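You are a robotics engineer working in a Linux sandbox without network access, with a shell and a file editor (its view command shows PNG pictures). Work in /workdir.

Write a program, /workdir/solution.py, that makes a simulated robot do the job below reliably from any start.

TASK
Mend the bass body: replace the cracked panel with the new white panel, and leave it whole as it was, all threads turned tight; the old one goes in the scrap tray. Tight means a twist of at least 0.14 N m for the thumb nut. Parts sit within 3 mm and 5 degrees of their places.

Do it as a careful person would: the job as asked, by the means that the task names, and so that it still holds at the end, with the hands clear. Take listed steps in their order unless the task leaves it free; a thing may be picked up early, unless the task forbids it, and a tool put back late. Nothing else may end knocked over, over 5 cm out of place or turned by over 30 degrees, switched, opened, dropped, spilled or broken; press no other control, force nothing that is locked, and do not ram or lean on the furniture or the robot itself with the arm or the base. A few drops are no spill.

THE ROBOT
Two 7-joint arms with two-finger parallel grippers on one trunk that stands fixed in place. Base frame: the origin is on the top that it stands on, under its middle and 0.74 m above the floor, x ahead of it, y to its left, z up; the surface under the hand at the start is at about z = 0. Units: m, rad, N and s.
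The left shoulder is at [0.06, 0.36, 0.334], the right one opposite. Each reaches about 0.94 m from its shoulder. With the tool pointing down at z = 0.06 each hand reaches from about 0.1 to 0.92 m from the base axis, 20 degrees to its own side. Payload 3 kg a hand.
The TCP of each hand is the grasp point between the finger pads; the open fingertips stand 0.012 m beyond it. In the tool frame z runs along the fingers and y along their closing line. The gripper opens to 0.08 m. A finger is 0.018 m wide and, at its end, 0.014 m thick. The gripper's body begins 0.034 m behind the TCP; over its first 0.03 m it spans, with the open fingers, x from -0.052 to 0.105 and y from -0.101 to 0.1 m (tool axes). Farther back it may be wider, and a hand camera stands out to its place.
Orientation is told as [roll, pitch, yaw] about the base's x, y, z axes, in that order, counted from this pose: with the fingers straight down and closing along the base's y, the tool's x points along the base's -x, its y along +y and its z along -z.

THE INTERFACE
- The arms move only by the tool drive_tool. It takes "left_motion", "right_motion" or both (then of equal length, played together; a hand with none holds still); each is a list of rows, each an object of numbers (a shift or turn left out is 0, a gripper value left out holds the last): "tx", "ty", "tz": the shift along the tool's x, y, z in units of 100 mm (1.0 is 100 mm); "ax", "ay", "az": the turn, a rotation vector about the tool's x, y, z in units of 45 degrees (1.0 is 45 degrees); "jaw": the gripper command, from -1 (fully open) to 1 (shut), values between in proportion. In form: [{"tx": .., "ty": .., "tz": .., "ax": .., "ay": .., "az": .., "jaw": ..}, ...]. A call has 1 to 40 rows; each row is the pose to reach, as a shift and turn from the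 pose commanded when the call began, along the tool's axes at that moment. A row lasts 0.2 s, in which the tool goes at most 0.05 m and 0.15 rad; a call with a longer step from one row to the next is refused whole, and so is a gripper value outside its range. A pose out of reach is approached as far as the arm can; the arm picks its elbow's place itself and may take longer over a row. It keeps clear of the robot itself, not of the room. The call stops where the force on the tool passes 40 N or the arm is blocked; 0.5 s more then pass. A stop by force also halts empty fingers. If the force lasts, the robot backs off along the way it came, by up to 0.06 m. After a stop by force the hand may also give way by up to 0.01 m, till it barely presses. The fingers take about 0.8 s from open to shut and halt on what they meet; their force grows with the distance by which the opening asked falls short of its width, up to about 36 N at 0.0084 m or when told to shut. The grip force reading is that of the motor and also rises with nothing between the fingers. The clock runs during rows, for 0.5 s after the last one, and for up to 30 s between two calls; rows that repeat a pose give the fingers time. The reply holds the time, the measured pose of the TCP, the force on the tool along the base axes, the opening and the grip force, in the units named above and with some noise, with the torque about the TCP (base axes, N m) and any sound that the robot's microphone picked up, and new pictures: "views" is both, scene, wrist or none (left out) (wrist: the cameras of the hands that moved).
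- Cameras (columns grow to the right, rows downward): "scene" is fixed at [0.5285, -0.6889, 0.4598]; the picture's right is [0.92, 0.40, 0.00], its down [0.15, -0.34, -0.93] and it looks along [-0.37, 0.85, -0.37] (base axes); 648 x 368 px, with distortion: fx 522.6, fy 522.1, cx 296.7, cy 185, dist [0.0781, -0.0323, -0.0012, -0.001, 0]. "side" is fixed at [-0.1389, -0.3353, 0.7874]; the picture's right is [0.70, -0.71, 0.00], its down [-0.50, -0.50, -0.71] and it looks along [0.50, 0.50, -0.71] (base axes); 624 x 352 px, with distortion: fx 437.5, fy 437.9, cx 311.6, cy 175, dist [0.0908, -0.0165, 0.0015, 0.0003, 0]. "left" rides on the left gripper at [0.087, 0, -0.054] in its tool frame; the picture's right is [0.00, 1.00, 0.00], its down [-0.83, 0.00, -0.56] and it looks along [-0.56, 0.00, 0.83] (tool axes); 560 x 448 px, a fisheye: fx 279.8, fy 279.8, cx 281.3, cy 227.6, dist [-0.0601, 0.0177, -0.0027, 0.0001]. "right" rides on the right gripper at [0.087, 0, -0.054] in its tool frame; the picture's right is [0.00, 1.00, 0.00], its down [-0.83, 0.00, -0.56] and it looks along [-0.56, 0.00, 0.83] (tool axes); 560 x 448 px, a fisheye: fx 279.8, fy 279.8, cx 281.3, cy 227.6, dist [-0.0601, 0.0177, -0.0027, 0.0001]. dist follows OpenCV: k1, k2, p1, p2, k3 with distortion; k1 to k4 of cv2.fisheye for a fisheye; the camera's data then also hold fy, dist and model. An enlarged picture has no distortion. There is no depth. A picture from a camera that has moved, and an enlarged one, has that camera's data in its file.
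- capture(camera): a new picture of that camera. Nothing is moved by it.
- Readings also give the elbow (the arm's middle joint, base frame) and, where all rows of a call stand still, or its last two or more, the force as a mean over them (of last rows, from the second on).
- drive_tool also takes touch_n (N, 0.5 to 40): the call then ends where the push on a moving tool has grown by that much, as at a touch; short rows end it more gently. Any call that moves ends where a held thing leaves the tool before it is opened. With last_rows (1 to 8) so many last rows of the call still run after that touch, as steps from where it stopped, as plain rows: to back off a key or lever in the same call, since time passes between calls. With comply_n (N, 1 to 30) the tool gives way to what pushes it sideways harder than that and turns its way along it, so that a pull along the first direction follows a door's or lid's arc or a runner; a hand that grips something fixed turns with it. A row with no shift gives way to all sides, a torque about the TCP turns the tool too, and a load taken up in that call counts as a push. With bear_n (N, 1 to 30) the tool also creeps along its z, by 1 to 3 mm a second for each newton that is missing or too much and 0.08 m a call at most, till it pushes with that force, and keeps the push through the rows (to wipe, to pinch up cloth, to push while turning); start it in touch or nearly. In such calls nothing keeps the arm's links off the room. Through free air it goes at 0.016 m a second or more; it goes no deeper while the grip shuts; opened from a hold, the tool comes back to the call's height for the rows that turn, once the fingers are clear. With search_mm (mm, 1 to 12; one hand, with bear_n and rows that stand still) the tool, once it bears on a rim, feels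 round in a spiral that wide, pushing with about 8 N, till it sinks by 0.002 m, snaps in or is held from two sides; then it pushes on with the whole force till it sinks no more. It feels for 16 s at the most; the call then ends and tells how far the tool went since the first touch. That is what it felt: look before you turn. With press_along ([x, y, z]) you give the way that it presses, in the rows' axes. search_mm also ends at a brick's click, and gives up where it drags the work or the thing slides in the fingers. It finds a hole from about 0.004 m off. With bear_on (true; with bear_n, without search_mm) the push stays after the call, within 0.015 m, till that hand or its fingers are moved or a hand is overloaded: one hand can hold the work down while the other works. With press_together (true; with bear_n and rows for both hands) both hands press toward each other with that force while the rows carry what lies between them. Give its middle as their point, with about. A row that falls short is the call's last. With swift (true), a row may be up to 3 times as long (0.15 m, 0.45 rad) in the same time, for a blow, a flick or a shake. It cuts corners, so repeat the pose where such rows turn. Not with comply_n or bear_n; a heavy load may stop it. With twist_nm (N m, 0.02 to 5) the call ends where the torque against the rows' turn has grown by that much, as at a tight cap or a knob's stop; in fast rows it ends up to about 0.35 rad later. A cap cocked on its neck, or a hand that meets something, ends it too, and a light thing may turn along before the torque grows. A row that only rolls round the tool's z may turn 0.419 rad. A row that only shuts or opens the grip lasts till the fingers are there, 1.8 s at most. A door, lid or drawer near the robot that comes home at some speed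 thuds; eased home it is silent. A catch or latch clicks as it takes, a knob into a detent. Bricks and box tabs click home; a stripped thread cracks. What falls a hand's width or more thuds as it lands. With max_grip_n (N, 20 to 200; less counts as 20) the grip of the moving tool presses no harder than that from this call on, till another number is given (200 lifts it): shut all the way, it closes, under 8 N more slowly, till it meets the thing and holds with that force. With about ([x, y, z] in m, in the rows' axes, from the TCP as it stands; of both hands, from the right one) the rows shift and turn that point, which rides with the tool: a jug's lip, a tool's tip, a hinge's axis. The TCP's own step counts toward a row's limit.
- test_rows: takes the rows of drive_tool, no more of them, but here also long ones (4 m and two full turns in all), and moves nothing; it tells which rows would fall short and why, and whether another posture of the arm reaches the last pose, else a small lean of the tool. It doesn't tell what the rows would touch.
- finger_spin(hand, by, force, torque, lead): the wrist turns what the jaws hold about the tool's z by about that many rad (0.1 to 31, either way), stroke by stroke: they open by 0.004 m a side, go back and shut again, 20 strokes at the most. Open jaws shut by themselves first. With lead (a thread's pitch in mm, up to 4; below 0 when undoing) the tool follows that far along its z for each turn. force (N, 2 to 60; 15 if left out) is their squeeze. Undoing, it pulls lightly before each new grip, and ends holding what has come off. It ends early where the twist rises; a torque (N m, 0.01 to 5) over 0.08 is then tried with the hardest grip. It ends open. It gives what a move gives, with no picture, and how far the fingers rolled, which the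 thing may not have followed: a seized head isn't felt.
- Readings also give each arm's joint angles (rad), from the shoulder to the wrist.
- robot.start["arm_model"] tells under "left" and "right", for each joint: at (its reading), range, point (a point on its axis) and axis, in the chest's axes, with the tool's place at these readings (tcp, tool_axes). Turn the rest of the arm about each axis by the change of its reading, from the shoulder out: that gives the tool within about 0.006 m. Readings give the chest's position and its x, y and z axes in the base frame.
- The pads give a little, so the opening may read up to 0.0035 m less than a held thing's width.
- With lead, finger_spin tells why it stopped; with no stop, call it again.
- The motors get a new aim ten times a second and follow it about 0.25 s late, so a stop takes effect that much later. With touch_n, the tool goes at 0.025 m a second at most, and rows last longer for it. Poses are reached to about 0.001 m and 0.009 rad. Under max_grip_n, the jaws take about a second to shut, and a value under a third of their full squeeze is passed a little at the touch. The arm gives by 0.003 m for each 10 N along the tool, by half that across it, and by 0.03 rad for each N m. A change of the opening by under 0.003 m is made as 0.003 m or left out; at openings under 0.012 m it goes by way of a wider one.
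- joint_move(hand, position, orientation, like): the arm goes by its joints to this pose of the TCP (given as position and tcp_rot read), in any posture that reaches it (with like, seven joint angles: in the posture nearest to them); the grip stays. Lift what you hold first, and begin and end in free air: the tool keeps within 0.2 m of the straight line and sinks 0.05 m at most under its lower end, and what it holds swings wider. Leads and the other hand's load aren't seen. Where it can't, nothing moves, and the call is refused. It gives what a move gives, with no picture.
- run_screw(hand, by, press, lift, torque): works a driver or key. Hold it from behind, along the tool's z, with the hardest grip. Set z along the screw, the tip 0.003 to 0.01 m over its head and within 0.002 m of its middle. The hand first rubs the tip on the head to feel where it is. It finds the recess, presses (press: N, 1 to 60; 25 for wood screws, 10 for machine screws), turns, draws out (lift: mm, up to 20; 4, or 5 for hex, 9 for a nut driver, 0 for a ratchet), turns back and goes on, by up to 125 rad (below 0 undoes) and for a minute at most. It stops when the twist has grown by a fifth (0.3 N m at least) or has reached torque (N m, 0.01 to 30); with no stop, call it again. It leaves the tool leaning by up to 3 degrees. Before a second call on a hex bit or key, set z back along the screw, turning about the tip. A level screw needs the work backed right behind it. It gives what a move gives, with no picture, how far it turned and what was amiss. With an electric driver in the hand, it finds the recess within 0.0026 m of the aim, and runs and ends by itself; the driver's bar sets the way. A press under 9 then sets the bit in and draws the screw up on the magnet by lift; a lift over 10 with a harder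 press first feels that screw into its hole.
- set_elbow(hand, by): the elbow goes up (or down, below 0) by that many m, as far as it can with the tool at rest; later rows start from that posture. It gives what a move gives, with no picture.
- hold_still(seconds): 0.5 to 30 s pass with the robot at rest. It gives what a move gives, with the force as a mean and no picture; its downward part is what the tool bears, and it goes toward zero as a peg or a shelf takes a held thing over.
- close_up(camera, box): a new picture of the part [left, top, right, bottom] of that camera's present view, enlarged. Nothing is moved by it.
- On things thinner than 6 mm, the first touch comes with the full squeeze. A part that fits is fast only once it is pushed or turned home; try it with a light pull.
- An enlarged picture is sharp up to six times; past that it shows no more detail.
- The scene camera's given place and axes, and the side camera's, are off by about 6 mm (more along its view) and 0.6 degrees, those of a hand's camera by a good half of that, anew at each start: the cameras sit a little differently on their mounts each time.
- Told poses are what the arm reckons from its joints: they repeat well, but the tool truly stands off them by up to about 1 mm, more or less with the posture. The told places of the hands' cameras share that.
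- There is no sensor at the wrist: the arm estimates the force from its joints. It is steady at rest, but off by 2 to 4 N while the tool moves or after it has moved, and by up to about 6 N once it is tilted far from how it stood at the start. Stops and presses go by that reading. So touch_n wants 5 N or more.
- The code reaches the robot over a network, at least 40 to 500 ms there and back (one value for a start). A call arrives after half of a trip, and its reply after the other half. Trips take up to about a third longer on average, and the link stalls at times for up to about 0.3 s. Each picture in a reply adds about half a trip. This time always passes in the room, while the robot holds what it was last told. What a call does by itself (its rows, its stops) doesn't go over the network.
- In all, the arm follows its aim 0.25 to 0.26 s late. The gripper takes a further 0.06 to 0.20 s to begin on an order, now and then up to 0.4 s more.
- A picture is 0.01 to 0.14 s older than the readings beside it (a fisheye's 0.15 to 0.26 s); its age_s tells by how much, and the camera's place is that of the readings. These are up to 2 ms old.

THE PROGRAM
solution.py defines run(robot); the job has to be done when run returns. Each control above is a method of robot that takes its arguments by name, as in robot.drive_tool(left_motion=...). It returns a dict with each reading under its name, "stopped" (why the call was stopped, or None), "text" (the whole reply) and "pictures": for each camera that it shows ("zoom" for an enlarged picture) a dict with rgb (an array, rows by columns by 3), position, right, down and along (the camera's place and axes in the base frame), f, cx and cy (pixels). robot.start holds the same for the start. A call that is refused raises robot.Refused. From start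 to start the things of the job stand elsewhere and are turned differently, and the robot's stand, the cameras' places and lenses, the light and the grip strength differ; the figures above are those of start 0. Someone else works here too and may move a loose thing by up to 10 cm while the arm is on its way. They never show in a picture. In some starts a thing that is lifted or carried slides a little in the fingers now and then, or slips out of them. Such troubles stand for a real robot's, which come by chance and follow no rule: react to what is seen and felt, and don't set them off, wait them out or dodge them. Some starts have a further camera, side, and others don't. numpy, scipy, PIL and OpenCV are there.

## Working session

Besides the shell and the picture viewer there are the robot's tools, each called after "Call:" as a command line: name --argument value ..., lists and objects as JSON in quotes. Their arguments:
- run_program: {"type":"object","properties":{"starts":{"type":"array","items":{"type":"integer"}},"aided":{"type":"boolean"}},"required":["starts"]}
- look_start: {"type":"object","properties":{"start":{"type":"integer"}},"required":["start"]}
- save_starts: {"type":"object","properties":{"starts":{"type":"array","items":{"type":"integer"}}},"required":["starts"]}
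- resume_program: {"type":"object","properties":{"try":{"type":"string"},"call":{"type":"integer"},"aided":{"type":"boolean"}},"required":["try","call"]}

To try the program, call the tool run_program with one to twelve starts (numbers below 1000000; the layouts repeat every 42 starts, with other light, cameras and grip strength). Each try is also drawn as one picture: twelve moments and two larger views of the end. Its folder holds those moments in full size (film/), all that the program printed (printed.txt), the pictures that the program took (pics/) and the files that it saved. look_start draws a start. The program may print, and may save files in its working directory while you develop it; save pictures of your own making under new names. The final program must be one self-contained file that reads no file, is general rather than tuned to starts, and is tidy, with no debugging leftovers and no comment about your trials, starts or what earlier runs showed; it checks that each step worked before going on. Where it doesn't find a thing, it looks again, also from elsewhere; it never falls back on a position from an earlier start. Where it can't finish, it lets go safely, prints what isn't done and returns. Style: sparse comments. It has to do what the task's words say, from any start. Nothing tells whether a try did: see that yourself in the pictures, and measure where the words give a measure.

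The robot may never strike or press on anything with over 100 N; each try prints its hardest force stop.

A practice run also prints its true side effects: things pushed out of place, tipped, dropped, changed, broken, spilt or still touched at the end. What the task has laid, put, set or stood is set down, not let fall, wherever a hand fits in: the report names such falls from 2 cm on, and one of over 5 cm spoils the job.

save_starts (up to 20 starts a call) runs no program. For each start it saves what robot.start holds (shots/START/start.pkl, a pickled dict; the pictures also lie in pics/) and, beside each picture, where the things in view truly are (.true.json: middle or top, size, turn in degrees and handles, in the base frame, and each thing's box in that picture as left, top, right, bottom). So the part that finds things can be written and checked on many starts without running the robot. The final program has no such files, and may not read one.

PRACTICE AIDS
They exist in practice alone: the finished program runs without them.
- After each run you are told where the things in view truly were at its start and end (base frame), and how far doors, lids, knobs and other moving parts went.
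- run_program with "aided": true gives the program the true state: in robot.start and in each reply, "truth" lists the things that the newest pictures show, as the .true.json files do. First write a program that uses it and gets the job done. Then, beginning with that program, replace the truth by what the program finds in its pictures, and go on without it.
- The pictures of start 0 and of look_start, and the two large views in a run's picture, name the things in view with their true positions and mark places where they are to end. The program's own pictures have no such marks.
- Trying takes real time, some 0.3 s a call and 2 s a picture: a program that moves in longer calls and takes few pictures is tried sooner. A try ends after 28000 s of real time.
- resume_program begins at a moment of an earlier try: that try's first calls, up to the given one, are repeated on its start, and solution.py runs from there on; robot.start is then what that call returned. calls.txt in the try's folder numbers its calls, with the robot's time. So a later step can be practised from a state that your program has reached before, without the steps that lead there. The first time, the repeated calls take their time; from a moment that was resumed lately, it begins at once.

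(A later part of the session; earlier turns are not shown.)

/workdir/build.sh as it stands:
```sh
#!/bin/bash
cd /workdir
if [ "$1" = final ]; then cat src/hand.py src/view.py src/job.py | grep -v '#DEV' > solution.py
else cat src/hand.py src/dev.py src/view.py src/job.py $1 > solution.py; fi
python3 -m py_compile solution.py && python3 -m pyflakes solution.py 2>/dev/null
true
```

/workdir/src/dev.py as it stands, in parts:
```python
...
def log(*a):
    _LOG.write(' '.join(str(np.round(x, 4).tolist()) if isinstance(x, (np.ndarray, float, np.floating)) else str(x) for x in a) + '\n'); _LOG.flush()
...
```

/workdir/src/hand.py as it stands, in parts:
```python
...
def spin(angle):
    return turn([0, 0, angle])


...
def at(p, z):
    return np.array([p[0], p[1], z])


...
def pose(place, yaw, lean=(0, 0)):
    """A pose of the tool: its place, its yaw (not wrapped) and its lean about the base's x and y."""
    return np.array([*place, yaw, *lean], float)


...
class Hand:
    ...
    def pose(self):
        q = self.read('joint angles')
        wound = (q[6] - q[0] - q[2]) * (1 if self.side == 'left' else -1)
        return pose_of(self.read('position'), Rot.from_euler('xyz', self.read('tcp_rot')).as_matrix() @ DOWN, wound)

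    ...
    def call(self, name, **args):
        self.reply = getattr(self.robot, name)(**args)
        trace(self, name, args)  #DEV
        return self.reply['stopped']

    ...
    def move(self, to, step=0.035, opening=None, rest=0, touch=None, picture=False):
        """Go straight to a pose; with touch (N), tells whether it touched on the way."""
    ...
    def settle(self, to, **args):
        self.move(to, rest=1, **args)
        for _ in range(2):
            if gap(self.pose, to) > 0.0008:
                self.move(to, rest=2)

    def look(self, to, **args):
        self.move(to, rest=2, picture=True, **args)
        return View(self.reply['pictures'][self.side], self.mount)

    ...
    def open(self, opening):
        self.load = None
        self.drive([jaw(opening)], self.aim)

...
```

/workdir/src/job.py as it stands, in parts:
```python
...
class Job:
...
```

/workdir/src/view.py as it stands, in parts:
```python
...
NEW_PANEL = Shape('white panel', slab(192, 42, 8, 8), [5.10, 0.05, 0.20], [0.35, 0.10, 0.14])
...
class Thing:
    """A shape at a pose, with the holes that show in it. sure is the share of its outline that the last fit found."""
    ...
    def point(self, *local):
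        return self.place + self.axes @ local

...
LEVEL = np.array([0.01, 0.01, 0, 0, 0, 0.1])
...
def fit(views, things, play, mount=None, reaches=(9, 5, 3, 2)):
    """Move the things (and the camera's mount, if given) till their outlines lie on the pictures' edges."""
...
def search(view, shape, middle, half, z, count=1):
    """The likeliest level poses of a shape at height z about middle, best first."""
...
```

```bash
cd /workdir && cat > dev/ctx.sh <<'EOF'
#!/bin/bash
# usage: ctx.sh run pattern before after [nth]
f=runs/$1/log.txt; L=$(grep -n "$2" $f | sed -n "${5:-1}p" | cut -d: -f1); sed -n "$((L-$3)),$((L+$4))p" $f | sed 's/stopped in row \([0-9]*\) ([a-z]* hand): /STOP\1 /; s/the force on the tool changed by as much as was asked; the c*/touch/; s/, /,/g; s/  */ /g' | cut -c1-${W:-200}
EOF
chmod +x dev/ctx.sh; dev/ctx.sh 022_start11 TROUBLE 7 5; echo; dev/ctx.sh 022_start20 TROUBLE 5 3; echo; dev/ctx.sh 022_start28 TROUBLE 14 1
```

```text
 #226 t460.7 l [0.3396,0.0829,0.0587] [-1.573,0.0,0.001] F [0.6,-0.4,3.0] Mz -0.07 op 0.0202 34.1 
 #227 t461.9 l [0.3394,0.0831,0.0969] [-1.571,0.0,0.003] F [2.3,-1.5,0.2] Mz -0.07 op 0.0202 33.3 HELD thumb nut [0,0,11] y125 t0
 #228 t463.6 l [0.254,0.0202,0.097] [-1.578,0.002,-0.007] F [0.7,-0.6,1.7] Mz 0.0 op 0.0202 33.8 wrist HELD thumb nut [0,0,10] y125 t0
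SEE watch white panel [0.2554,-0.0117,0.048] yaw 89.7 tilt 0 sure 1.0 sw 0.26 err [0.4,0.3,0.0] true yaw -90.0 tilt 0
 #229 t464.9 l [0.2563,0.0609,0.0939] [-1.579,-0.003,-0.004] F [-1.5,-1.4,1.9] Mz -0.09 op 0.0202 34.2 HELD thumb nut [0,0,10] y125 t0
 #230 t466.1 l [0.2553,0.0598,0.0941] [-1.579,-0.003,-0.002] F [-1.0,-0.5,1.1] Mz -0.08 op 0.0202 34.3 HELD thumb nut [0,0,11] y125 t0
 #231 t469.0 l [0.255,0.0601,0.0742] [-1.579,-0.003,-0.002] F [0.0,0.1,3.8] Mz -0.02 op 0.0202 34.3 6 STOP12 the force on the tool passed its limit at 40 N (the reading HELD thumb nut [0,0,10] y125 t0
TROUBLE put_on the left hand met something
 #232 t470.2 l [0.2548,0.0601,0.097] [-1.579,-0.005,-0.002] F [-1.3,-0.1,-0.4] Mz -0.01 op 0.0202 34.7 HELD thumb nut [0,0,11] y125 t1
 #233 t471.4 l [0.341,0.0828,0.0972] [-1.574,0.002,0.002] F [-2.0,-1.4,-0.4] Mz -0.2 op 0.0202 33.8 HELD thumb nut [0,0,10] y125 t1
 #234 t472.2 l [0.3414,0.0825,0.0744] [-1.574,0.002,0.002] F [0.3,-0.1,2.2] Mz -0.16 op 0.0202 33.8 HELD thumb nut [-1,0,10] y125 t1
 #235 t474.7 l [0.3412,0.0828,0.0593] [-1.574,0.002,0.002] F [0.5,-0.2,1.7] Mz 0.03 op 0.0202 34.0 5 STOP10 touch HELD thumb nut [0,0,11] y125 t1
 #236 t475.9 l [0.3412,0.0828,0.0592] [-1.574,0.002,0.002] F [0.5,-0.4,1.8] Mz 0.03 op 0.0341 0.1 

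 #222 t541.6 l [0.3921,0.0318,0.0963] [-1.586,-0.005,0.0] F [1.1,-0.9,-4.1] Mz -0.2 op 0.0205 44.1 HELD thumb nut [1,0,9] y132 t0
 #223 t543.7 l [0.3062,-0.0296,0.0968] [-1.586,-0.005,0.002] F [-0.3,-0.4,-1.4] Mz -0.03 op 0.0205 44.0 wrist HELD thumb nut [1,0,9] y132 t0
SEE watch white panel [0.3064,-0.0605,0.048] yaw 89.0 tilt 0 sure 1.0 sw 0.45 err [0.4,-1.5,0.0] true yaw -91.0 tilt 0
 #224 t545.4 l [0.3073,0.0113,0.0941] [-1.586,-0.005,0.0] F [1.1,-0.9,-0.2] Mz -0.02 op 0.0203 43.9 HELD thumb nut [1,0,9] y132 t0
 #225 t548.7 l [0.3063,0.0113,0.0746] [-1.588,-0.005,0.002] F [0.4,-0.1,-2.1] Mz 0.08 op 0.0203 43.8 6 STOP12 the force on the tool passed its limit at 40 N (the reading HELD thumb nut [2,0,9] y130 t0
TROUBLE put_on the left hand met something
 #226 t550.2 l [0.3064,0.0122,0.0963] [-1.587,0.001,0.007] F [0.8,1.0,-1.7] Mz -0.18 op 0.0203 43.8 HELD thumb nut [1,0,9] y130 t0
 #227 t551.7 l [0.3937,0.0335,0.0964] [-1.59,0.002,0.004] F [0.7,-0.8,-2.6] Mz -0.07 op 0.0203 43.7 HELD thumb nut [1,-1,9] y130 t0
 #228 t552.8 l [0.3925,0.0331,0.074] [-1.592,0.001,0.002] F [0.0,0.2,-1.2] Mz -0.02 op 0.0203 44.1 HELD thumb nut [1,0,9] y130 t0

 #179 test every row is in reach
 #180 t393.1 r [0.3203,0.0972,0.3205] [1.571,0.0,-0.003] F [-0.1,0.7,-1.2] Mz -0.12 op 0.08 0.0 wrist 
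SEE locate scrap tray [0.3161,0.1334,0.0125] yaw 89.6 tilt 0 sure 0.72 sw 0.12 err [0.1,2.4,-0.5] true yaw -90.0 tilt 0
 #181 test right hand would fall short: row 9 (row 9: the arm would meet the robot's body; short by 0.149 m and 0.0 rad; another posture of the arm reaches the l
 #182 test every row is in reach
 #183 t396.5 r [0.2993,-0.15,0.1344] [1.564,0.003,0.005] F [-0.8,0.1,-1.4] Mz 0.04 op 0.08 0.1 
 #184 t398.1 r [0.2549,-0.1494,0.1681] [1.562,0.002,0.005] F [0.1,0.2,-0.5] Mz -0.02 op 0.049 0.0 wrist 
SEE take_panel cracked panel [0.255,-0.162,0.048] yaw 89.5 tilt 0 sure 0.98 sw 0.22 err [0.0,0.0,0.0] true yaw -90.0 tilt 0
 #185 t399.6 r [0.2546,-0.1505,0.1036] [1.563,-0.0,-0.001] F [-0.2,-1.1,1.3] Mz 0.05 op 0.049 0.1 wrist 
SEE take_panel cracked panel [0.2551,-0.1617,0.048] yaw 89.6 tilt 0 sure 0.99 sw 0.25 err [0.1,0.3,0.0] true yaw -90.0 tilt 0
 #186 t400.8 r [0.2551,-0.1497,0.0757] [1.566,-0.0,-0.004] F [-1.4,0.6,-1.4] Mz -0.11 op 0.049 0.0 
 #187 t402.3 r [0.255,-0.1498,0.0583] [1.564,0.002,-0.004] F [-0.6,0.0,0.0] Mz 0.11 op 0.049 0.0 10 
 #188 t403.8 r [0.255,-0.1499,0.0583] [1.564,-0.0,-0.002] F [-6.8,-7.8,29.5] Mz 0.23 op 0.0412 42.2 
 #189 t404.6 r [0.2547,-0.1502,0.0585] [1.564,-0.0,-0.002] F [-1.3,-0.2,-1.2] Mz 0.08 op 0.0412 42.6 STOP1 the force on the tool passed its limit at 40 N (the reading HELD cracked panel [12,0,11] y-90
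TROUBLE scrap_old_panel the right hand met something
```

```bash
cd /workdir && dev/ctx.sh 022_start38 TROUBLE 6 12; echo; dev/ctx.sh 022_start24 TROUBLE 6 9; echo; dev/ctx.sh 022_start38 TROUBLE 5 16 2
```

```text
 #87 t178.3 l [0.2038,-0.0868,0.0741] [-3.074,-0.002,-0.005] F [-0.1,-0.1,-0.2] Mz -0.13 op 0.0201 37.8 
 #88 t179.8 l [0.2036,-0.0868,0.0742] [-1.576,-0.002,-0.005] F [1.1,-0.4,-1.3] Mz -0.03 op 0.0201 37.5 HELD thumb nut [0,0,10] y126 t0
 #89 t181.2 l [0.2039,-0.087,0.0826] [-1.577,-0.002,-0.002] F [1.1,-1.2,-1.5] Mz -0.06 op 0.0201 38.3 9 HELD thumb nut [0,0,11] y125 t0
 #90 t182.3 l [0.2037,-0.0867,0.0921] [-1.577,-0.002,-0.002] F [1.1,-0.5,-1.9] Mz -0.18 op 0.0201 38.2 HELD thumb nut [1,1,10] y125 t0
 #91 t183.2 l [0.2038,-0.0865,0.0968] [-1.577,-0.002,-0.002] F [0.4,-0.2,-2.3] Mz -0.17 op 0.0201 38.0 HELD thumb nut [1,1,10] y125 t0
 #92 t185.0 l [0.3395,-0.0134,0.0969] [-1.572,0.004,0.004] F [-0.2,-0.8,-0.3] Mz -0.14 op 0.0 29.6 STOP5 the held thing left the tool; the commanded pose is now the HELD thumb nut [-2,-3,49] y126 t0
TROUBLE take_off a part slipped from the fingers
 #93 t186.1 l [0.3396,-0.0133,0.0968] [-1.572,0.004,0.002] F [-0.2,-0.6,-0.3] Mz -0.14 op 0.008 0.1 
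 #94 t186.9 l [0.3391,-0.013,0.1195] [-1.573,0.001,-0.0] F [1.3,0.3,0.3] Mz -0.2 op 0.008 0.0 
 #95 t188.4 l [0.3393,-0.0135,0.1598] [-1.573,0.001,-0.0] F [1.0,-0.4,-1.6] Mz -0.21 op 0.008 0.1 wrist 
SEE cand thumb nut [0.3352,-0.0177,0.048] yaw 0.0 tilt 0 sure 0.75 sw 0 err [-0.8,-2.7,0.0] true yaw 126.0 tilt 0
 #96 t190.2 l [0.3344,-0.1046,0.1201] [-1.573,0.001,-0.0] F [2.2,0.1,-0.3] Mz -0.03 op 0.0338 0.0 wrist 
SEE inspect1 thumb nut [0.3361,-0.0157,0.048] yaw 0.0 tilt 0 sure 0.97 sw 0.47 err [0.1,-0.7,0.0] true yaw 126.0 tilt 0
 #97 t191.9 l [0.3363,-0.0156,0.1205] [-1.579,-0.002,0.0] F [0.3,-0.1,0.0] Mz 0.07 op 0.0338 0.1 wrist 
SEE inspect2 thumb nut [0.3359,-0.0156,0.0481] yaw 0.0 tilt 0 sure 0.82 sw 0.22 err [-0.1,-0.6,0.1] true yaw 126.0 tilt 0
SEE cand thumb nut [0.3892,-0.1047,0.048] yaw 0.0 tilt 0 sure 0.49 sw 0 err [53.2,-89.7,0.0] true yaw 126.0 tilt 0
SEE cand thumb nut [0.4447,-0.1047,0.048] yaw 0.0 tilt 0 sure 0.36 sw 0 err [108.7,-89.7,0.0] true yaw 126.0 tilt 0
SEE cand thumb nut [0.4432,0.0858,0.048] yaw 0.0 tilt 0 sure 0.3 sw 0 err [107.2,100.8,0.0] true yaw 126.0 tilt 0
SEE cand thumb nut [0.4462,0.0138,0.048] yaw 0.0 tilt 0 sure 0.27 sw 0 err [110.2,28.8,0.0] true yaw 126.0 tilt 0

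 #28 t45.6 l [0.2542,-0.1873,0.0915] [-1.571,0.0,0.005] F [-0.3,0.6,0.1] Mz 0.09 op 0.0337 0.0 
 #29 t46.9 l [0.2542,-0.1871,0.0755] [-1.562,0.005,-0.002] F [-0.2,0.9,0.0] Mz 0.17 op 0.0337 0.1 10 
 #30 t48.0 l [0.254,-0.1872,0.0757] [-1.564,0.003,-0.002] F [-1.6,0.4,0.4] Mz 0.13 op 0.0196 43.6 
 #31 t49.4 l [0.2545,-0.1871,0.0926] [-1.562,0.005,-0.002] F [-0.4,0.1,0.1] Mz -0.01 op 0.0196 44.3 ['heard: pop'] HELD dome knob [0,-1,5] y-90 t0
 #32 t50.1 l [0.2545,-0.1872,0.0968] [-1.569,-0.004,-0.0] F [1.2,0.2,-0.9] Mz 0.03 op 0.0196 44.0 HELD dome knob [0,0,5] y-90 t0
 #33 t52.0 l [0.4392,-0.1565,0.0969] [-1.569,-0.004,0.002] F [-0.2,-0.1,-1.6] Mz 0.26 op 0.0 33.8 STOP6 the held thing left the tool; the commanded pose is now the HELD dome knob [-2,-24,44] y-90 t0
TROUBLE take_off a part slipped from the fingers
 #34 t53.4 l [0.4391,-0.1565,0.0969] [-1.569,-0.004,0.002] F [-0.4,-0.2,-1.7] Mz 0.26 op 0.008 0.0 
 #35 t54.1 l [0.4385,-0.1562,0.119] [-1.569,-0.004,-0.0] F [-0.2,-1.1,-1.0] Mz 0.07 op 0.008 0.0 
 #36 t55.5 l [0.4393,-0.1564,0.1599] [-1.569,0.004,0.004] F [-0.5,-0.3,-2.3] Mz 0.11 op 0.008 0.0 wrist 
SEE cand dome knob [0.414,-0.1607,0.053] yaw 0.0 tilt 0 sure 0.76 sw 0 err [-1.0,-1.7,0.0] true yaw -90.0 tilt 0
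 #37 t57.1 l [0.414,-0.2474,0.1201] [-1.569,0.004,0.004] F [0.1,0.7,-1.4] Mz 0.2 op 0.033 0.0 wrist 
SEE inspect1 dome knob [0.4145,-0.1587,0.053] yaw 0.0 tilt 0 sure 0.81 sw 0.13 err [-0.5,0.3,0.0] true yaw -90.0 tilt 0
 #38 t58.7 l [0.4143,-0.1591,0.1202] [-1.569,0.002,0.0] F [-0.7,0.7,-0.4] Mz 0.05 op 0.033 0.0 wrist 
SEE inspect2 dome knob [0.4145,-0.1587,0.0529] yaw 0.0 tilt 0 sure 0.83 sw 0.16 err [-0.5,0.3,-0.1] true yaw -90.0 tilt 0
SEE cand dome knob [0.4725,-0.2417,0.053] yaw 0.0 tilt 0 sure 0.56 sw 0 err [57.5,-82.7,0.0] true yaw -90.0 tilt 0

SEE take_panel cracked panel [0.2049,-0.0616,0.048] yaw 89.3 tilt 0 sure 1.0 sw 0.18 err [-0.1,0.4,0.0] true yaw -90.0 tilt 0
 #196 t425.5 r [0.2051,-0.0613,0.0761] [1.557,-0.005,0.0] F [0.4,0.8,3.4] Mz 0.05 op 0.049 0.1 
 #197 t426.9 r [0.2047,-0.0617,0.0578] [1.559,0.002,-0.004] F [0.5,0.4,3.1] Mz 0.09 op 0.049 0.1 10 
 #198 t428.7 r [0.2048,-0.062,0.0578] [1.559,0.002,-0.002] F [-0.3,0.2,1.7] Mz 0.02 op 0.041 38.0 
 #199 t431.0 r [0.2049,-0.0615,0.0969] [1.557,0.002,-0.002] F [0.8,1.4,2.6] Mz -0.05 op 0.0365 0.1 HELD cracked panel [0,1,49] y-90 t0
TROUBLE scrap_old_panel a part slipped from the fingers
 #200 t432.3 r [0.2049,-0.0616,0.0968] [1.557,0.002,-0.002] F [0.8,1.4,2.5] Mz -0.04 op 0.0445 0.0 
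 #201 t433.1 r [0.2047,-0.062,0.1203] [1.559,0.003,-0.002] F [-1.1,1.4,2.0] Mz -0.06 op 0.0445 0.1 
 #202 test every row is in reach
 #203 t436.6 r [0.3425,0.2004,0.3192] [1.574,-0.002,-0.002] F [-1.5,0.5,0.4] Mz -0.03 op 0.0445 0.0 wrist 
SEE locate scrap tray [0.3424,0.2397,0.0125] yaw 86.9 tilt 0 sure 0.82 sw -0.81 err [1.4,-1.3,-0.5] true yaw -93.0 tilt 0
 #204 test every row is in reach
 #205 t440.4 r [0.32,-0.101,0.3199] [1.572,-0.002,-0.002] F [-1.7,3.1,1.5] Mz -0.01 op 0.0445 0.1 wrist 
SEE locate cracked panel [0.2047,-0.0615,0.0485] yaw 89.4 tilt 0 sure 0.88 sw -0.18 err [0.7,-0.5,0.5] true yaw -90.0 tilt 0
 #206 test every row is in reach
 #207 t444.4 r [0.2995,-0.0607,0.1348] [1.564,-0.007,0.004] F [-0.7,0.3,1.9] Mz 0.06 op 0.0445 0.1 
 #208 t446.1 r [0.2046,-0.0619,0.1685] [1.561,-0.002,0.002] F [-0.9,-0.5,2.8] Mz 0.04 op 0.0494 0.1 wrist 
SEE take_panel cracked panel [0.204,-0.0611,0.0478] yaw 89.4 tilt 0 sure 0.89 sw 0.15 err [-0.0,-0.1,-0.2] true yaw -90.0 tilt 0
 #209 t447.7 r [0.2039,-0.0611,0.1035] [1.561,-0.002,0.003] F [-1.4,0.3,2.6] Mz 0.01 op 0.0494 0.1 wrist 
SEE take_panel cracked panel [0.204,-0.0611,0.048] yaw 89.4 tilt 0 sure 0.87 sw 0.13 err [0.0,-0.1,0.0] true yaw -90.0 tilt 0
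 #210 t449.0 r [0.2041,-0.061,0.0759] [1.56,-0.005,0.0] F [-1.1,1.2,2.2] Mz 0.03 op 0.0494 0.1 
 #211 t450.5 r [0.2042,-0.061,0.0582] [1.562,-0.005,0.0] F [-1.0,-0.2,2.5] Mz -0.1 op 0.0494 0.0 10 
```

```bash
cd /workdir && head -c 600 runs/022_start28/calls.txt; echo; tail -3 runs/022_start28/calls.txt | cut -c1-700; dev/ctx.sh 022_start29 TROUBLE 3 46 | grep -v " test "
```

```text
1 0.8 s drive_tool
2 1.9 s drive_tool
3 2.9 s drive_tool
4 6.5 s drive_tool
5 7.4 s test_rows
6 11.0 s drive_tool
7 11.1 s test_rows
8 14.8 s drive_tool
9 14.9 s test_rows
10 18.5 s drive_tool
11 18.7 s test_rows
12 21.4 s drive_tool
13 26.4 s drive_tool
14 28.2 s drive_tool
15 29.4 s drive_tool
16 30.4 s drive_tool
17 31.6 s drive_tool
18 32.8 s drive_tool
19 34.4 s drive_tool
20 35.2 s drive_tool
21 37.0 s drive_tool
22 37.9 s drive_tool
23 40.5 s drive_tool
24 41.5 s drive_tool
25 43.0 s drive_tool
26 45.3 s drive_tool
27 46.4 s drive_tool
28 47.4 s drive_tool
29 48.6 s drive_tool
30 49.6 s
187 402.3 s drive_tool
188 403.8 s drive_tool
189 404.6 s drive_tool
 #186 t412.0 r [0.2051,-0.0617,0.0574] [1.568,0.0,0.0] F [0.1,0.4,-0.5] Mz 0.17 op 0.049 0.1 10 
 #187 t413.5 r [0.205,-0.0617,0.0575] [1.568,0.0,0.0] F [1.4,0.6,-0.9] Mz 0.24 op 0.0412 43.1 
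 #188 t415.1 r [0.2049,-0.0615,0.0879] [1.567,0.005,0.002] F [0.2,0.3,-1.1] Mz -0.04 op 0.0202 0.1 STOP7 the held thing left the tool; the commanded pose is now the HELD cracked panel [0,1,40] y-90 t0
TROUBLE scrap_old_panel a part slipped from the fingers
 #189 t416.3 r [0.2048,-0.0615,0.0879] [1.567,0.003,0.002] F [1.3,1.1,-0.5] Mz 0.01 op 0.0286 0.1 
 #190 t417.1 r [0.2051,-0.0621,0.1199] [1.567,0.003,0.002] F [1.5,0.7,-2.2] Mz 0.0 op 0.0286 0.1 
 #192 t420.3 r [0.3234,0.2151,0.3201] [1.567,0.003,0.002] F [-0.4,0.6,-0.6] Mz 0.09 op 0.0286 0.1 wrist 
SEE locate scrap tray [0.3237,0.2542,0.0125] yaw 82.4 tilt 0 sure 0.84 sw -0.93 err [0.7,-1.8,-0.5] true yaw -98.0 tilt 0
 #194 t424.2 r [0.3199,-0.1007,0.3205] [1.571,-0.002,-0.003] F [0.1,-0.1,-1.1] Mz 0.11 op 0.0286 0.0 wrist 
SEE locate cracked panel [0.2044,-0.0622,0.0484] yaw 89.9 tilt 0 sure 0.92 sw -0.12 err [0.4,-1.2,0.4] true yaw -90.0 tilt 0
 #196 t428.2 r [0.2998,-0.0624,0.1356] [1.569,-0.003,-0.003] F [1.7,0.0,-1.3] Mz 0.09 op 0.0286 0.1 
 #197 t429.8 r [0.2052,-0.0627,0.1686] [1.571,-0.002,-0.003] F [1.1,0.7,-0.9] Mz 0.03 op 0.0494 0.0 wrist 
SEE take_panel cracked panel [0.204,-0.0611,0.0477] yaw 89.8 tilt 0 sure 0.89 sw 0.09 err [0.0,-0.1,-0.3] true yaw -90.0 tilt 0
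 #198 t431.2 r [0.2038,-0.061,0.1027] [1.571,-0.005,0.003] F [1.3,-0.3,0.2] Mz 0.13 op 0.0494 0.0 wrist 
SEE take_panel cracked panel [0.2039,-0.0611,0.0477] yaw 89.7 tilt 1 sure 0.86 sw 0.11 err [-0.1,-0.1,-0.3] true yaw -90.0 tilt 0
 #199 t432.3 r [0.2046,-0.0612,0.0759] [1.564,-0.004,0.01] F [1.5,0.8,-0.3] Mz 0.24 op 0.0494 0.2 
 #200 t433.7 r [0.2041,-0.0606,0.0575] [1.566,-0.003,0.01] F [1.6,2.3,0.0] Mz 0.02 op 0.0494 0.0 10 
 #201 t435.4 r [0.2043,-0.0607,0.0575] [1.566,-0.001,0.009] F [0.8,1.4,0.5] Mz 0.07 op 0.0412 42.8 
 #202 t437.6 r [0.2042,-0.0613,0.0975] [1.566,-0.005,0.0] F [1.8,2.3,-1.6] Mz 0.0 op 0.0412 43.0 HELD cracked panel [1,0,10] y-90 t1
 #203 t440.6 r [0.323,0.2543,0.0968] [1.442,0.0,0.0] F [1.7,0.4,-2.4] Mz 0.01 op 0.0409 41.6 wrist HELD cracked panel [0,0,14] y-97 t0
SEE held cracked panel [0.3226,0.2543,0.0828] yaw 82.7 tilt 0 sure 0.93 sw -0.04 err [-0.4,0.3,-0.2] true yaw -97.0 tilt 0
SEE tray scrap tray [0.3245,0.2566,0.0125] yaw 82.4 tilt 0 sure 0.56 sw -0.01 err [1.5,0.6,-0.5] true yaw -98.0 tilt 0
 #204 t441.6 r [0.3243,0.2566,0.0618] [1.433,-0.003,0.003] F [0.4,-0.2,-1.5] Mz 0.15 op 0.0409 41.5 HELD cracked panel [1,0,14] y-98 t0
 #205 t445.5 r [0.3254,0.2574,0.0219] [1.433,-0.003,0.001] F [2.6,0.8,1.0] Mz 0.12 op 0.0409 40.4 6 STOP16 touch HELD scrap tray [2,2,9] y-98 t0
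 #206 t446.5 r [0.3249,0.257,0.0216] [1.438,-0.004,0.003] F [2.5,0.6,0.2] Mz 0.19 op 0.049 0.1 
 #207 t448.3 r [0.3248,0.257,0.1319] [1.438,-0.004,0.003] F [2.0,1.7,-0.4] Mz 0.02 op 0.049 0.0 wrist 
SEE laid cracked panel [0.3248,0.2568,0.0076] yaw 82.1 tilt 0 sure 1.0 sw 0.12 err [-0.2,-0.2,-0.4] true yaw -98.0 tilt 0
 #209 t450.6 r [0.3196,0.1979,0.3201] [1.571,0.003,0.0] F [0.4,0.5,-0.9] Mz 0.12 op 0.049 0.0 wrist 
SEE locate white panel [0.1719,0.2407,0.0103] yaw 83.7 tilt 0 sure 1.0 sw 0.21 err [-0.1,-0.3,-1.7] true yaw -96.0 tilt 0
```

```bash
cd /workdir && dev/ctx.sh 022_start29 TROUBLE 14 0 2 | grep -v " test "; ls runs/022_start29/pics | tail -4
```

```text
 #234 t455.9 r [0.2998,0.181,0.135] [1.459,-0.003,0.0] F [1.1,0.5,-1.9] Mz 0.08 op 0.049 0.2 
 #235 t457.6 r [0.1653,0.1805,0.1305] [1.459,-0.003,0.0] F [1.2,0.7,-1.7] Mz 0.1 op 0.049 0.0 wrist 
SEE take_panel white panel [0.1722,0.2412,0.0117] yaw 83.8 tilt 0 sure 1.0 sw 0.09 err [0.2,0.2,-0.3] true yaw -96.0 tilt 0
 #236 t459.1 r [0.1662,0.181,0.0674] [1.468,-0.007,0.001] F [1.6,2.1,0.9] Mz 0.14 op 0.049 0.0 wrist 
SEE take_panel white panel [0.1722,0.2412,0.012] yaw 83.8 tilt 1 sure 0.99 sw 0.07 err [0.2,0.2,-0.0] true yaw -96.0 tilt 0
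 #237 t460.2 r [0.1659,0.1814,0.0408] [1.459,-0.014,-0.002] F [0.9,-0.2,1.2] Mz 0.19 op 0.049 0.1 
 #238 t461.6 r [0.1657,0.1815,0.0225] [1.459,-0.015,-0.004] F [1.3,0.7,-0.1] Mz 0.17 op 0.049 0.1 10 
 #239 t463.2 r [0.1657,0.1815,0.0225] [1.465,-0.014,-0.003] F [0.4,0.4,0.4] Mz 0.08 op 0.0412 43.0 
 #240 t465.4 r [0.166,0.1812,0.0966] [1.465,0.0,0.003] F [2.2,1.4,-2.5] Mz 0.03 op 0.0412 42.5 HELD white panel [-60,-1,10] y-96 t1
 #241 t469.0 r [0.2045,-0.1212,0.0969] [1.562,0.004,0.003] F [1.2,1.7,-2.3] Mz 0.06 op 0.0412 42.8 wrist HELD white panel [-60,-1,10] y-91 t1
SEE held white panel [0.2049,-0.0612,0.0871] yaw 89.3 tilt 1 sure 0.48 sw 0.0 err [-1.1,-0.2,0.1] true yaw -91.0 tilt 1
TROUBLE fit_new_panel the white panel is not seen well in the hand
278_right.json
278_right.png
283_right.json
283_right.png
```

View /workdir/runs/022_start29/pics/283_right.png

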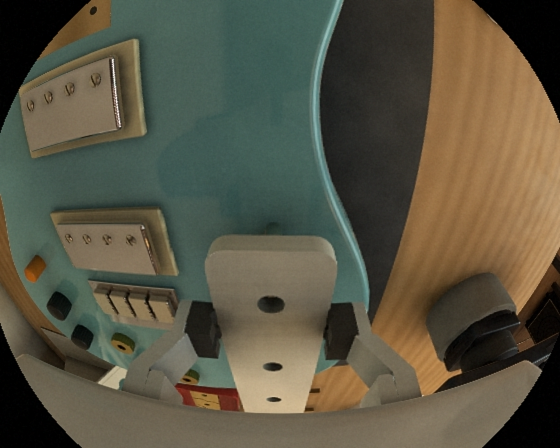

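```bash
cd /workdir && for s in 29 19 11 38 21 40 24 31 8 4 20; do echo "$s $(grep -m1 'SEE locate white' runs/022_start$s/log.txt | cut -c24-62) | $(grep 'SEE stood' runs/022_start$s/log.txt | awk '{print $(NF-9)}' | tr '\n' ' ' | cut -c1-60) | $(grep 'SEE inspect1' runs/022_start$s/log.txt | sed 's/.*sure \([0-9.]*\).*/\1/' | tr '\n' ' ')"; done
python3 - <<'EOF'
import re,glob
for f in sorted(glob.glob('/workdir/runs/022_*/log.txt')):
    prev=None; out=[]
    for l in open(f):
        m=re.search(r'#(\d+) .*HELD (\w+ \w+) \[(-?\d+), (-?\d+), (-?\d+)\] y(-?\d+) t(\d+)',l)
        if not m:
            if l.startswith('  #') and 'test' not in l: prev=None
            continue
        cur=(m[2],int(m[3]),int(m[4]),int(m[5]),int(m[7]))
        if prev and prev[0]==cur[0] and (abs(cur[1]-prev[1])>=2 or abs(cur[3]-prev[3])>=2 or abs(cur[4]-prev[4])>=2): out.append(f"#{m[1]} {cur[0]} {prev[1:]}->{cur[1:]}")
        prev=cur
    print(f.split('/')[-2], '; '.join(out)[:700])
EOF
```

```text
29 [0.1719, 0.2407, 0.0103] yaw 83.7 tilt  | -0.06 0.08 0.09 0.06 0.2 0.16 0.13  | 
19 [0.1724, 0.1752, 0.0118] yaw 90.0 tilt  | -0.1 -0.02 0.02 0.1 0.24 0.24 0.3  | 0.99 1.0 1.0 0.96 0.94 0.89 1.0 
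11 [0.2233, 0.2738, 0.0101] yaw 90.3 tilt  | 0.01 0.07 0.09 0.09 0.19 0.11 0.23 0.19 0.13 0.15 0.18  | 0.99 1.0 1.0 1.0 0.9 0.91 0.94 1.0 1.0 1.0 
38 [0.1731, 0.2256, 0.0105] yaw 89.6 tilt  | 0.03 0.1 -0.07 -0.06 0.16 0.17 0.21 0.03  | 0.97 0.99 1.0 1.0 0.91 0.9 0.9 0.73 1.0 
21 [0.224, 0.2766, 0.0101] yaw 88.6 tilt 0 | -0.01 -0.02 0.06 -0.04 0.27 0.15 0.2 0.01  | 1.0 1.0 1.0 0.86 0.93 0.87 0.93 1.0 
40 [0.223, 0.2758, 0.0103] yaw 90.1 tilt 0 | 0.0 0.07 0.03 0.13 0.21 0.26 0.1 0.01 -0.02 -0.05  | 1.0 0.99 1.0 0.97 0.91 0.96 1.0 1.0 1.0 
24 [0.2239, 0.1264, 0.0104] yaw 89.8 tilt  | -0.05 0.06 -0.13 0.08 0.12 0.12 0.16  | 0.81 1.0 0.99 1.0 0.86 0.89 0.9 1.0 
31 [0.2734, 0.1251, 0.0112] yaw 90.2 tilt  | -0.03 -0.11 -0.04 -0.05 0.17 0.19 0.18 0.01  | 1.0 0.97 1.0 0.97 0.89 0.81 0.89 1.0 
8 [0.2229, 0.1756, 0.0106] yaw 89.9 tilt  | 0.14 -0.07 0.03 0.05 0.21 0.21 0.29 -0.03  | 1.0 1.0 1.0 0.84 0.91 0.89 0.89 1.0 
4 [0.2699, 0.2272, 0.011] yaw 83.5 tilt 0 | -0.08 0.06 -0.09 0.06 0.21 0.19 0.29  | 0.97 1.0 0.97 0.9 0.94 0.93 1.0 
20 [0.273, 0.2252, 0.0112] yaw 90.2 tilt 0 | 0.09 -0.06 0.02 0.05 0.22 0.03 0.15 0.1 -0.01 0.07 0.04 -0.0 | 1.0 1.0 0.99 1.0 0.93 0.8 0.83 0.91 0.91 0.91 1.0 1.0 
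022_start11 
022_start19 #58 dome knob (0, 0, 5, 0)->(0, 0, 7, 0)
022_start20 
022_start21 #210 white panel (-35, 0, 10, 1)->(-37, 0, 9, 0)
022_start24 #33 dome knob (0, 0, 5, 0)->(-2, -24, 44, 0)
022_start28 
022_start29 #203 cracked panel (1, 0, 10, 1)->(0, 0, 14, 0)
022_start31 
022_start38 #92 thumb nut (1, 1, 10, 0)->(-2, -3, 49, 0); #392 dome knob (1, 0, 4, 0)->(0, 1, 5, 2)
022_start4 
022_start40 
022_start8 
```

```bash
cd /workdir && cat > src/t3.py <<'EOF'


def run(robot):
    job = Job(robot); L = job.left; L.load = 0.0204
    def post():
        v = L.look(pose([0.2578, -0.0761, 0.097], -1.59))
        t = [k for k in L.reply['truth'] if k['name'] == 'white panel'][0]
        p, = fit([v], [Thing(NEW_PANEL, t['centre'], spin(math.radians(t['yaw'] + 180)))], LEVEL)
        log('panel', t['centre'], t['yaw'], p.place)
        return Thing(NEW_PANEL, t['centre'], spin(math.radians(t['yaw'] + 180))).point(0.072, 0, 0)
    for mode, off in [('push', (0, 0)), ('push', (1, 0)), ('push', (-1, 0)), ('push', (0, 1.5)), ('push', (0, -1.5)), ('push', (2, 0)), ('push', (-2, 0)), ('search', (2, 0)), ('search', (-2, 1)), ('search', (0, -3)), ('search', (3, 2)), ('search', (0, 0))]:
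        p = post() + np.array([*off, 0]) / 1000
        L.settle(pose(at(p, 0.094), -1.59))
        try:
            if mode == 'push':
                L.move(pose(at(p, 0.055), -1.59), step=0.002, touch=22)
            else:
                L.move(pose(at(p, 0.07), -1.59), step=0.002, touch=5)
                L.call('drive_tool', left_motion=[{}, {}], bear_n=22, search_mm=5); L.aim = L.pose
                log('TEXT', L.reply['stopped'], '|', [l for l in L.reply['text'].split('\n') if not l.startswith(('left', 'right', 'chest', 'time', 'truth'))][:4])
        except Trouble as e:
            log('TROUBLE', e, L.reply['stopped'])
        log('RESULT', mode, off, L.pose[:3] - at(p, 0), 'snap' in L.reply['text'])
        L.move(pose(at(L.aim, 0.097), -1.59), step=0.005)
EOF
./build.sh src/t3.py
```

```text
(no output)
```

Call:
resume_program --try "runs/022_start8" --call 338 --aided true

```text
start 8: the program ran to its end; ended at 908 s after 55 calls; force stops 0; side effects: gb knob1 is still touched; picture: runs/023_start8/film.png
truly, at the start (base frame, m): white panel middle [0.223, 0.175, 0.012], turned -90.0 degrees; thumb nut middle [0.254, -0.041, 0.056], turned -90.0 degrees; dome knob middle [0.254, -0.041, 0.071], turned -90.0 degrees; thumb nut middle [0.254, -0.089, 0.056], turned -90.0 degrees; dome knob middle [0.254, -0.089, 0.071], turned -90.0 degrees; thumb nut middle [0.254, -0.137, 0.056], turned -90.0 degrees; dome knob middle [0.254, -0.137, 0.071], turned -90.0 degrees; switch tip middle [0.254, -0.185, 0.067], turned -90.0 degrees; cracked panel middle [0.254, -0.113, 0.048], turned -90.0 degrees; scrap tray top [0.365, 0.216, 0.004], turned -108.0 degrees; leaflet middle [0.577, 0.26, 0.133], turned -90.0 degrees; scrap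 tray middle [0.365, 0.216, 0.013], turned -108.0 degrees; bass body middle [0.349, -0.19, 0.038], turned -90.0 degrees
truly, at the end (base frame, m): white panel middle [0.256, -0.139, 0.058], turned -88.0 degrees; thumb nut middle [0.254, -0.067, 0.067], turned 117.0 degrees; dome knob middle [0.255, -0.067, 0.082], turned -91.0 degrees; thumb nut middle [0.256, -0.115, 0.067], turned 115.0 degrees; dome knob middle [0.439, -0.084, 0.057], turned -88.0 degrees; thumb nut middle [0.257, -0.163, 0.066], turned 115.0 degrees; dome knob middle [0.439, -0.127, 0.057], turned -88.0 degrees; switch tip middle [0.44, -0.171, 0.057], turned -88.0 degrees; cracked panel middle [0.366, 0.215, 0.008], turned -108.0 degrees; scrap tray top [0.365, 0.216, 0.004], turned -108.0 degrees; bass body middle [0.353, -0.212, 0.044], turned -88.0 degrees; scrap tray middle [0.365, 0.216, 0.013], turned -108.0 degrees; patch plug middle [0.291, -0.621, 0.007], turned 132.0 degrees; patch plug middle [0.249, -0.621, 0.007], turned 8.0 degrees
```

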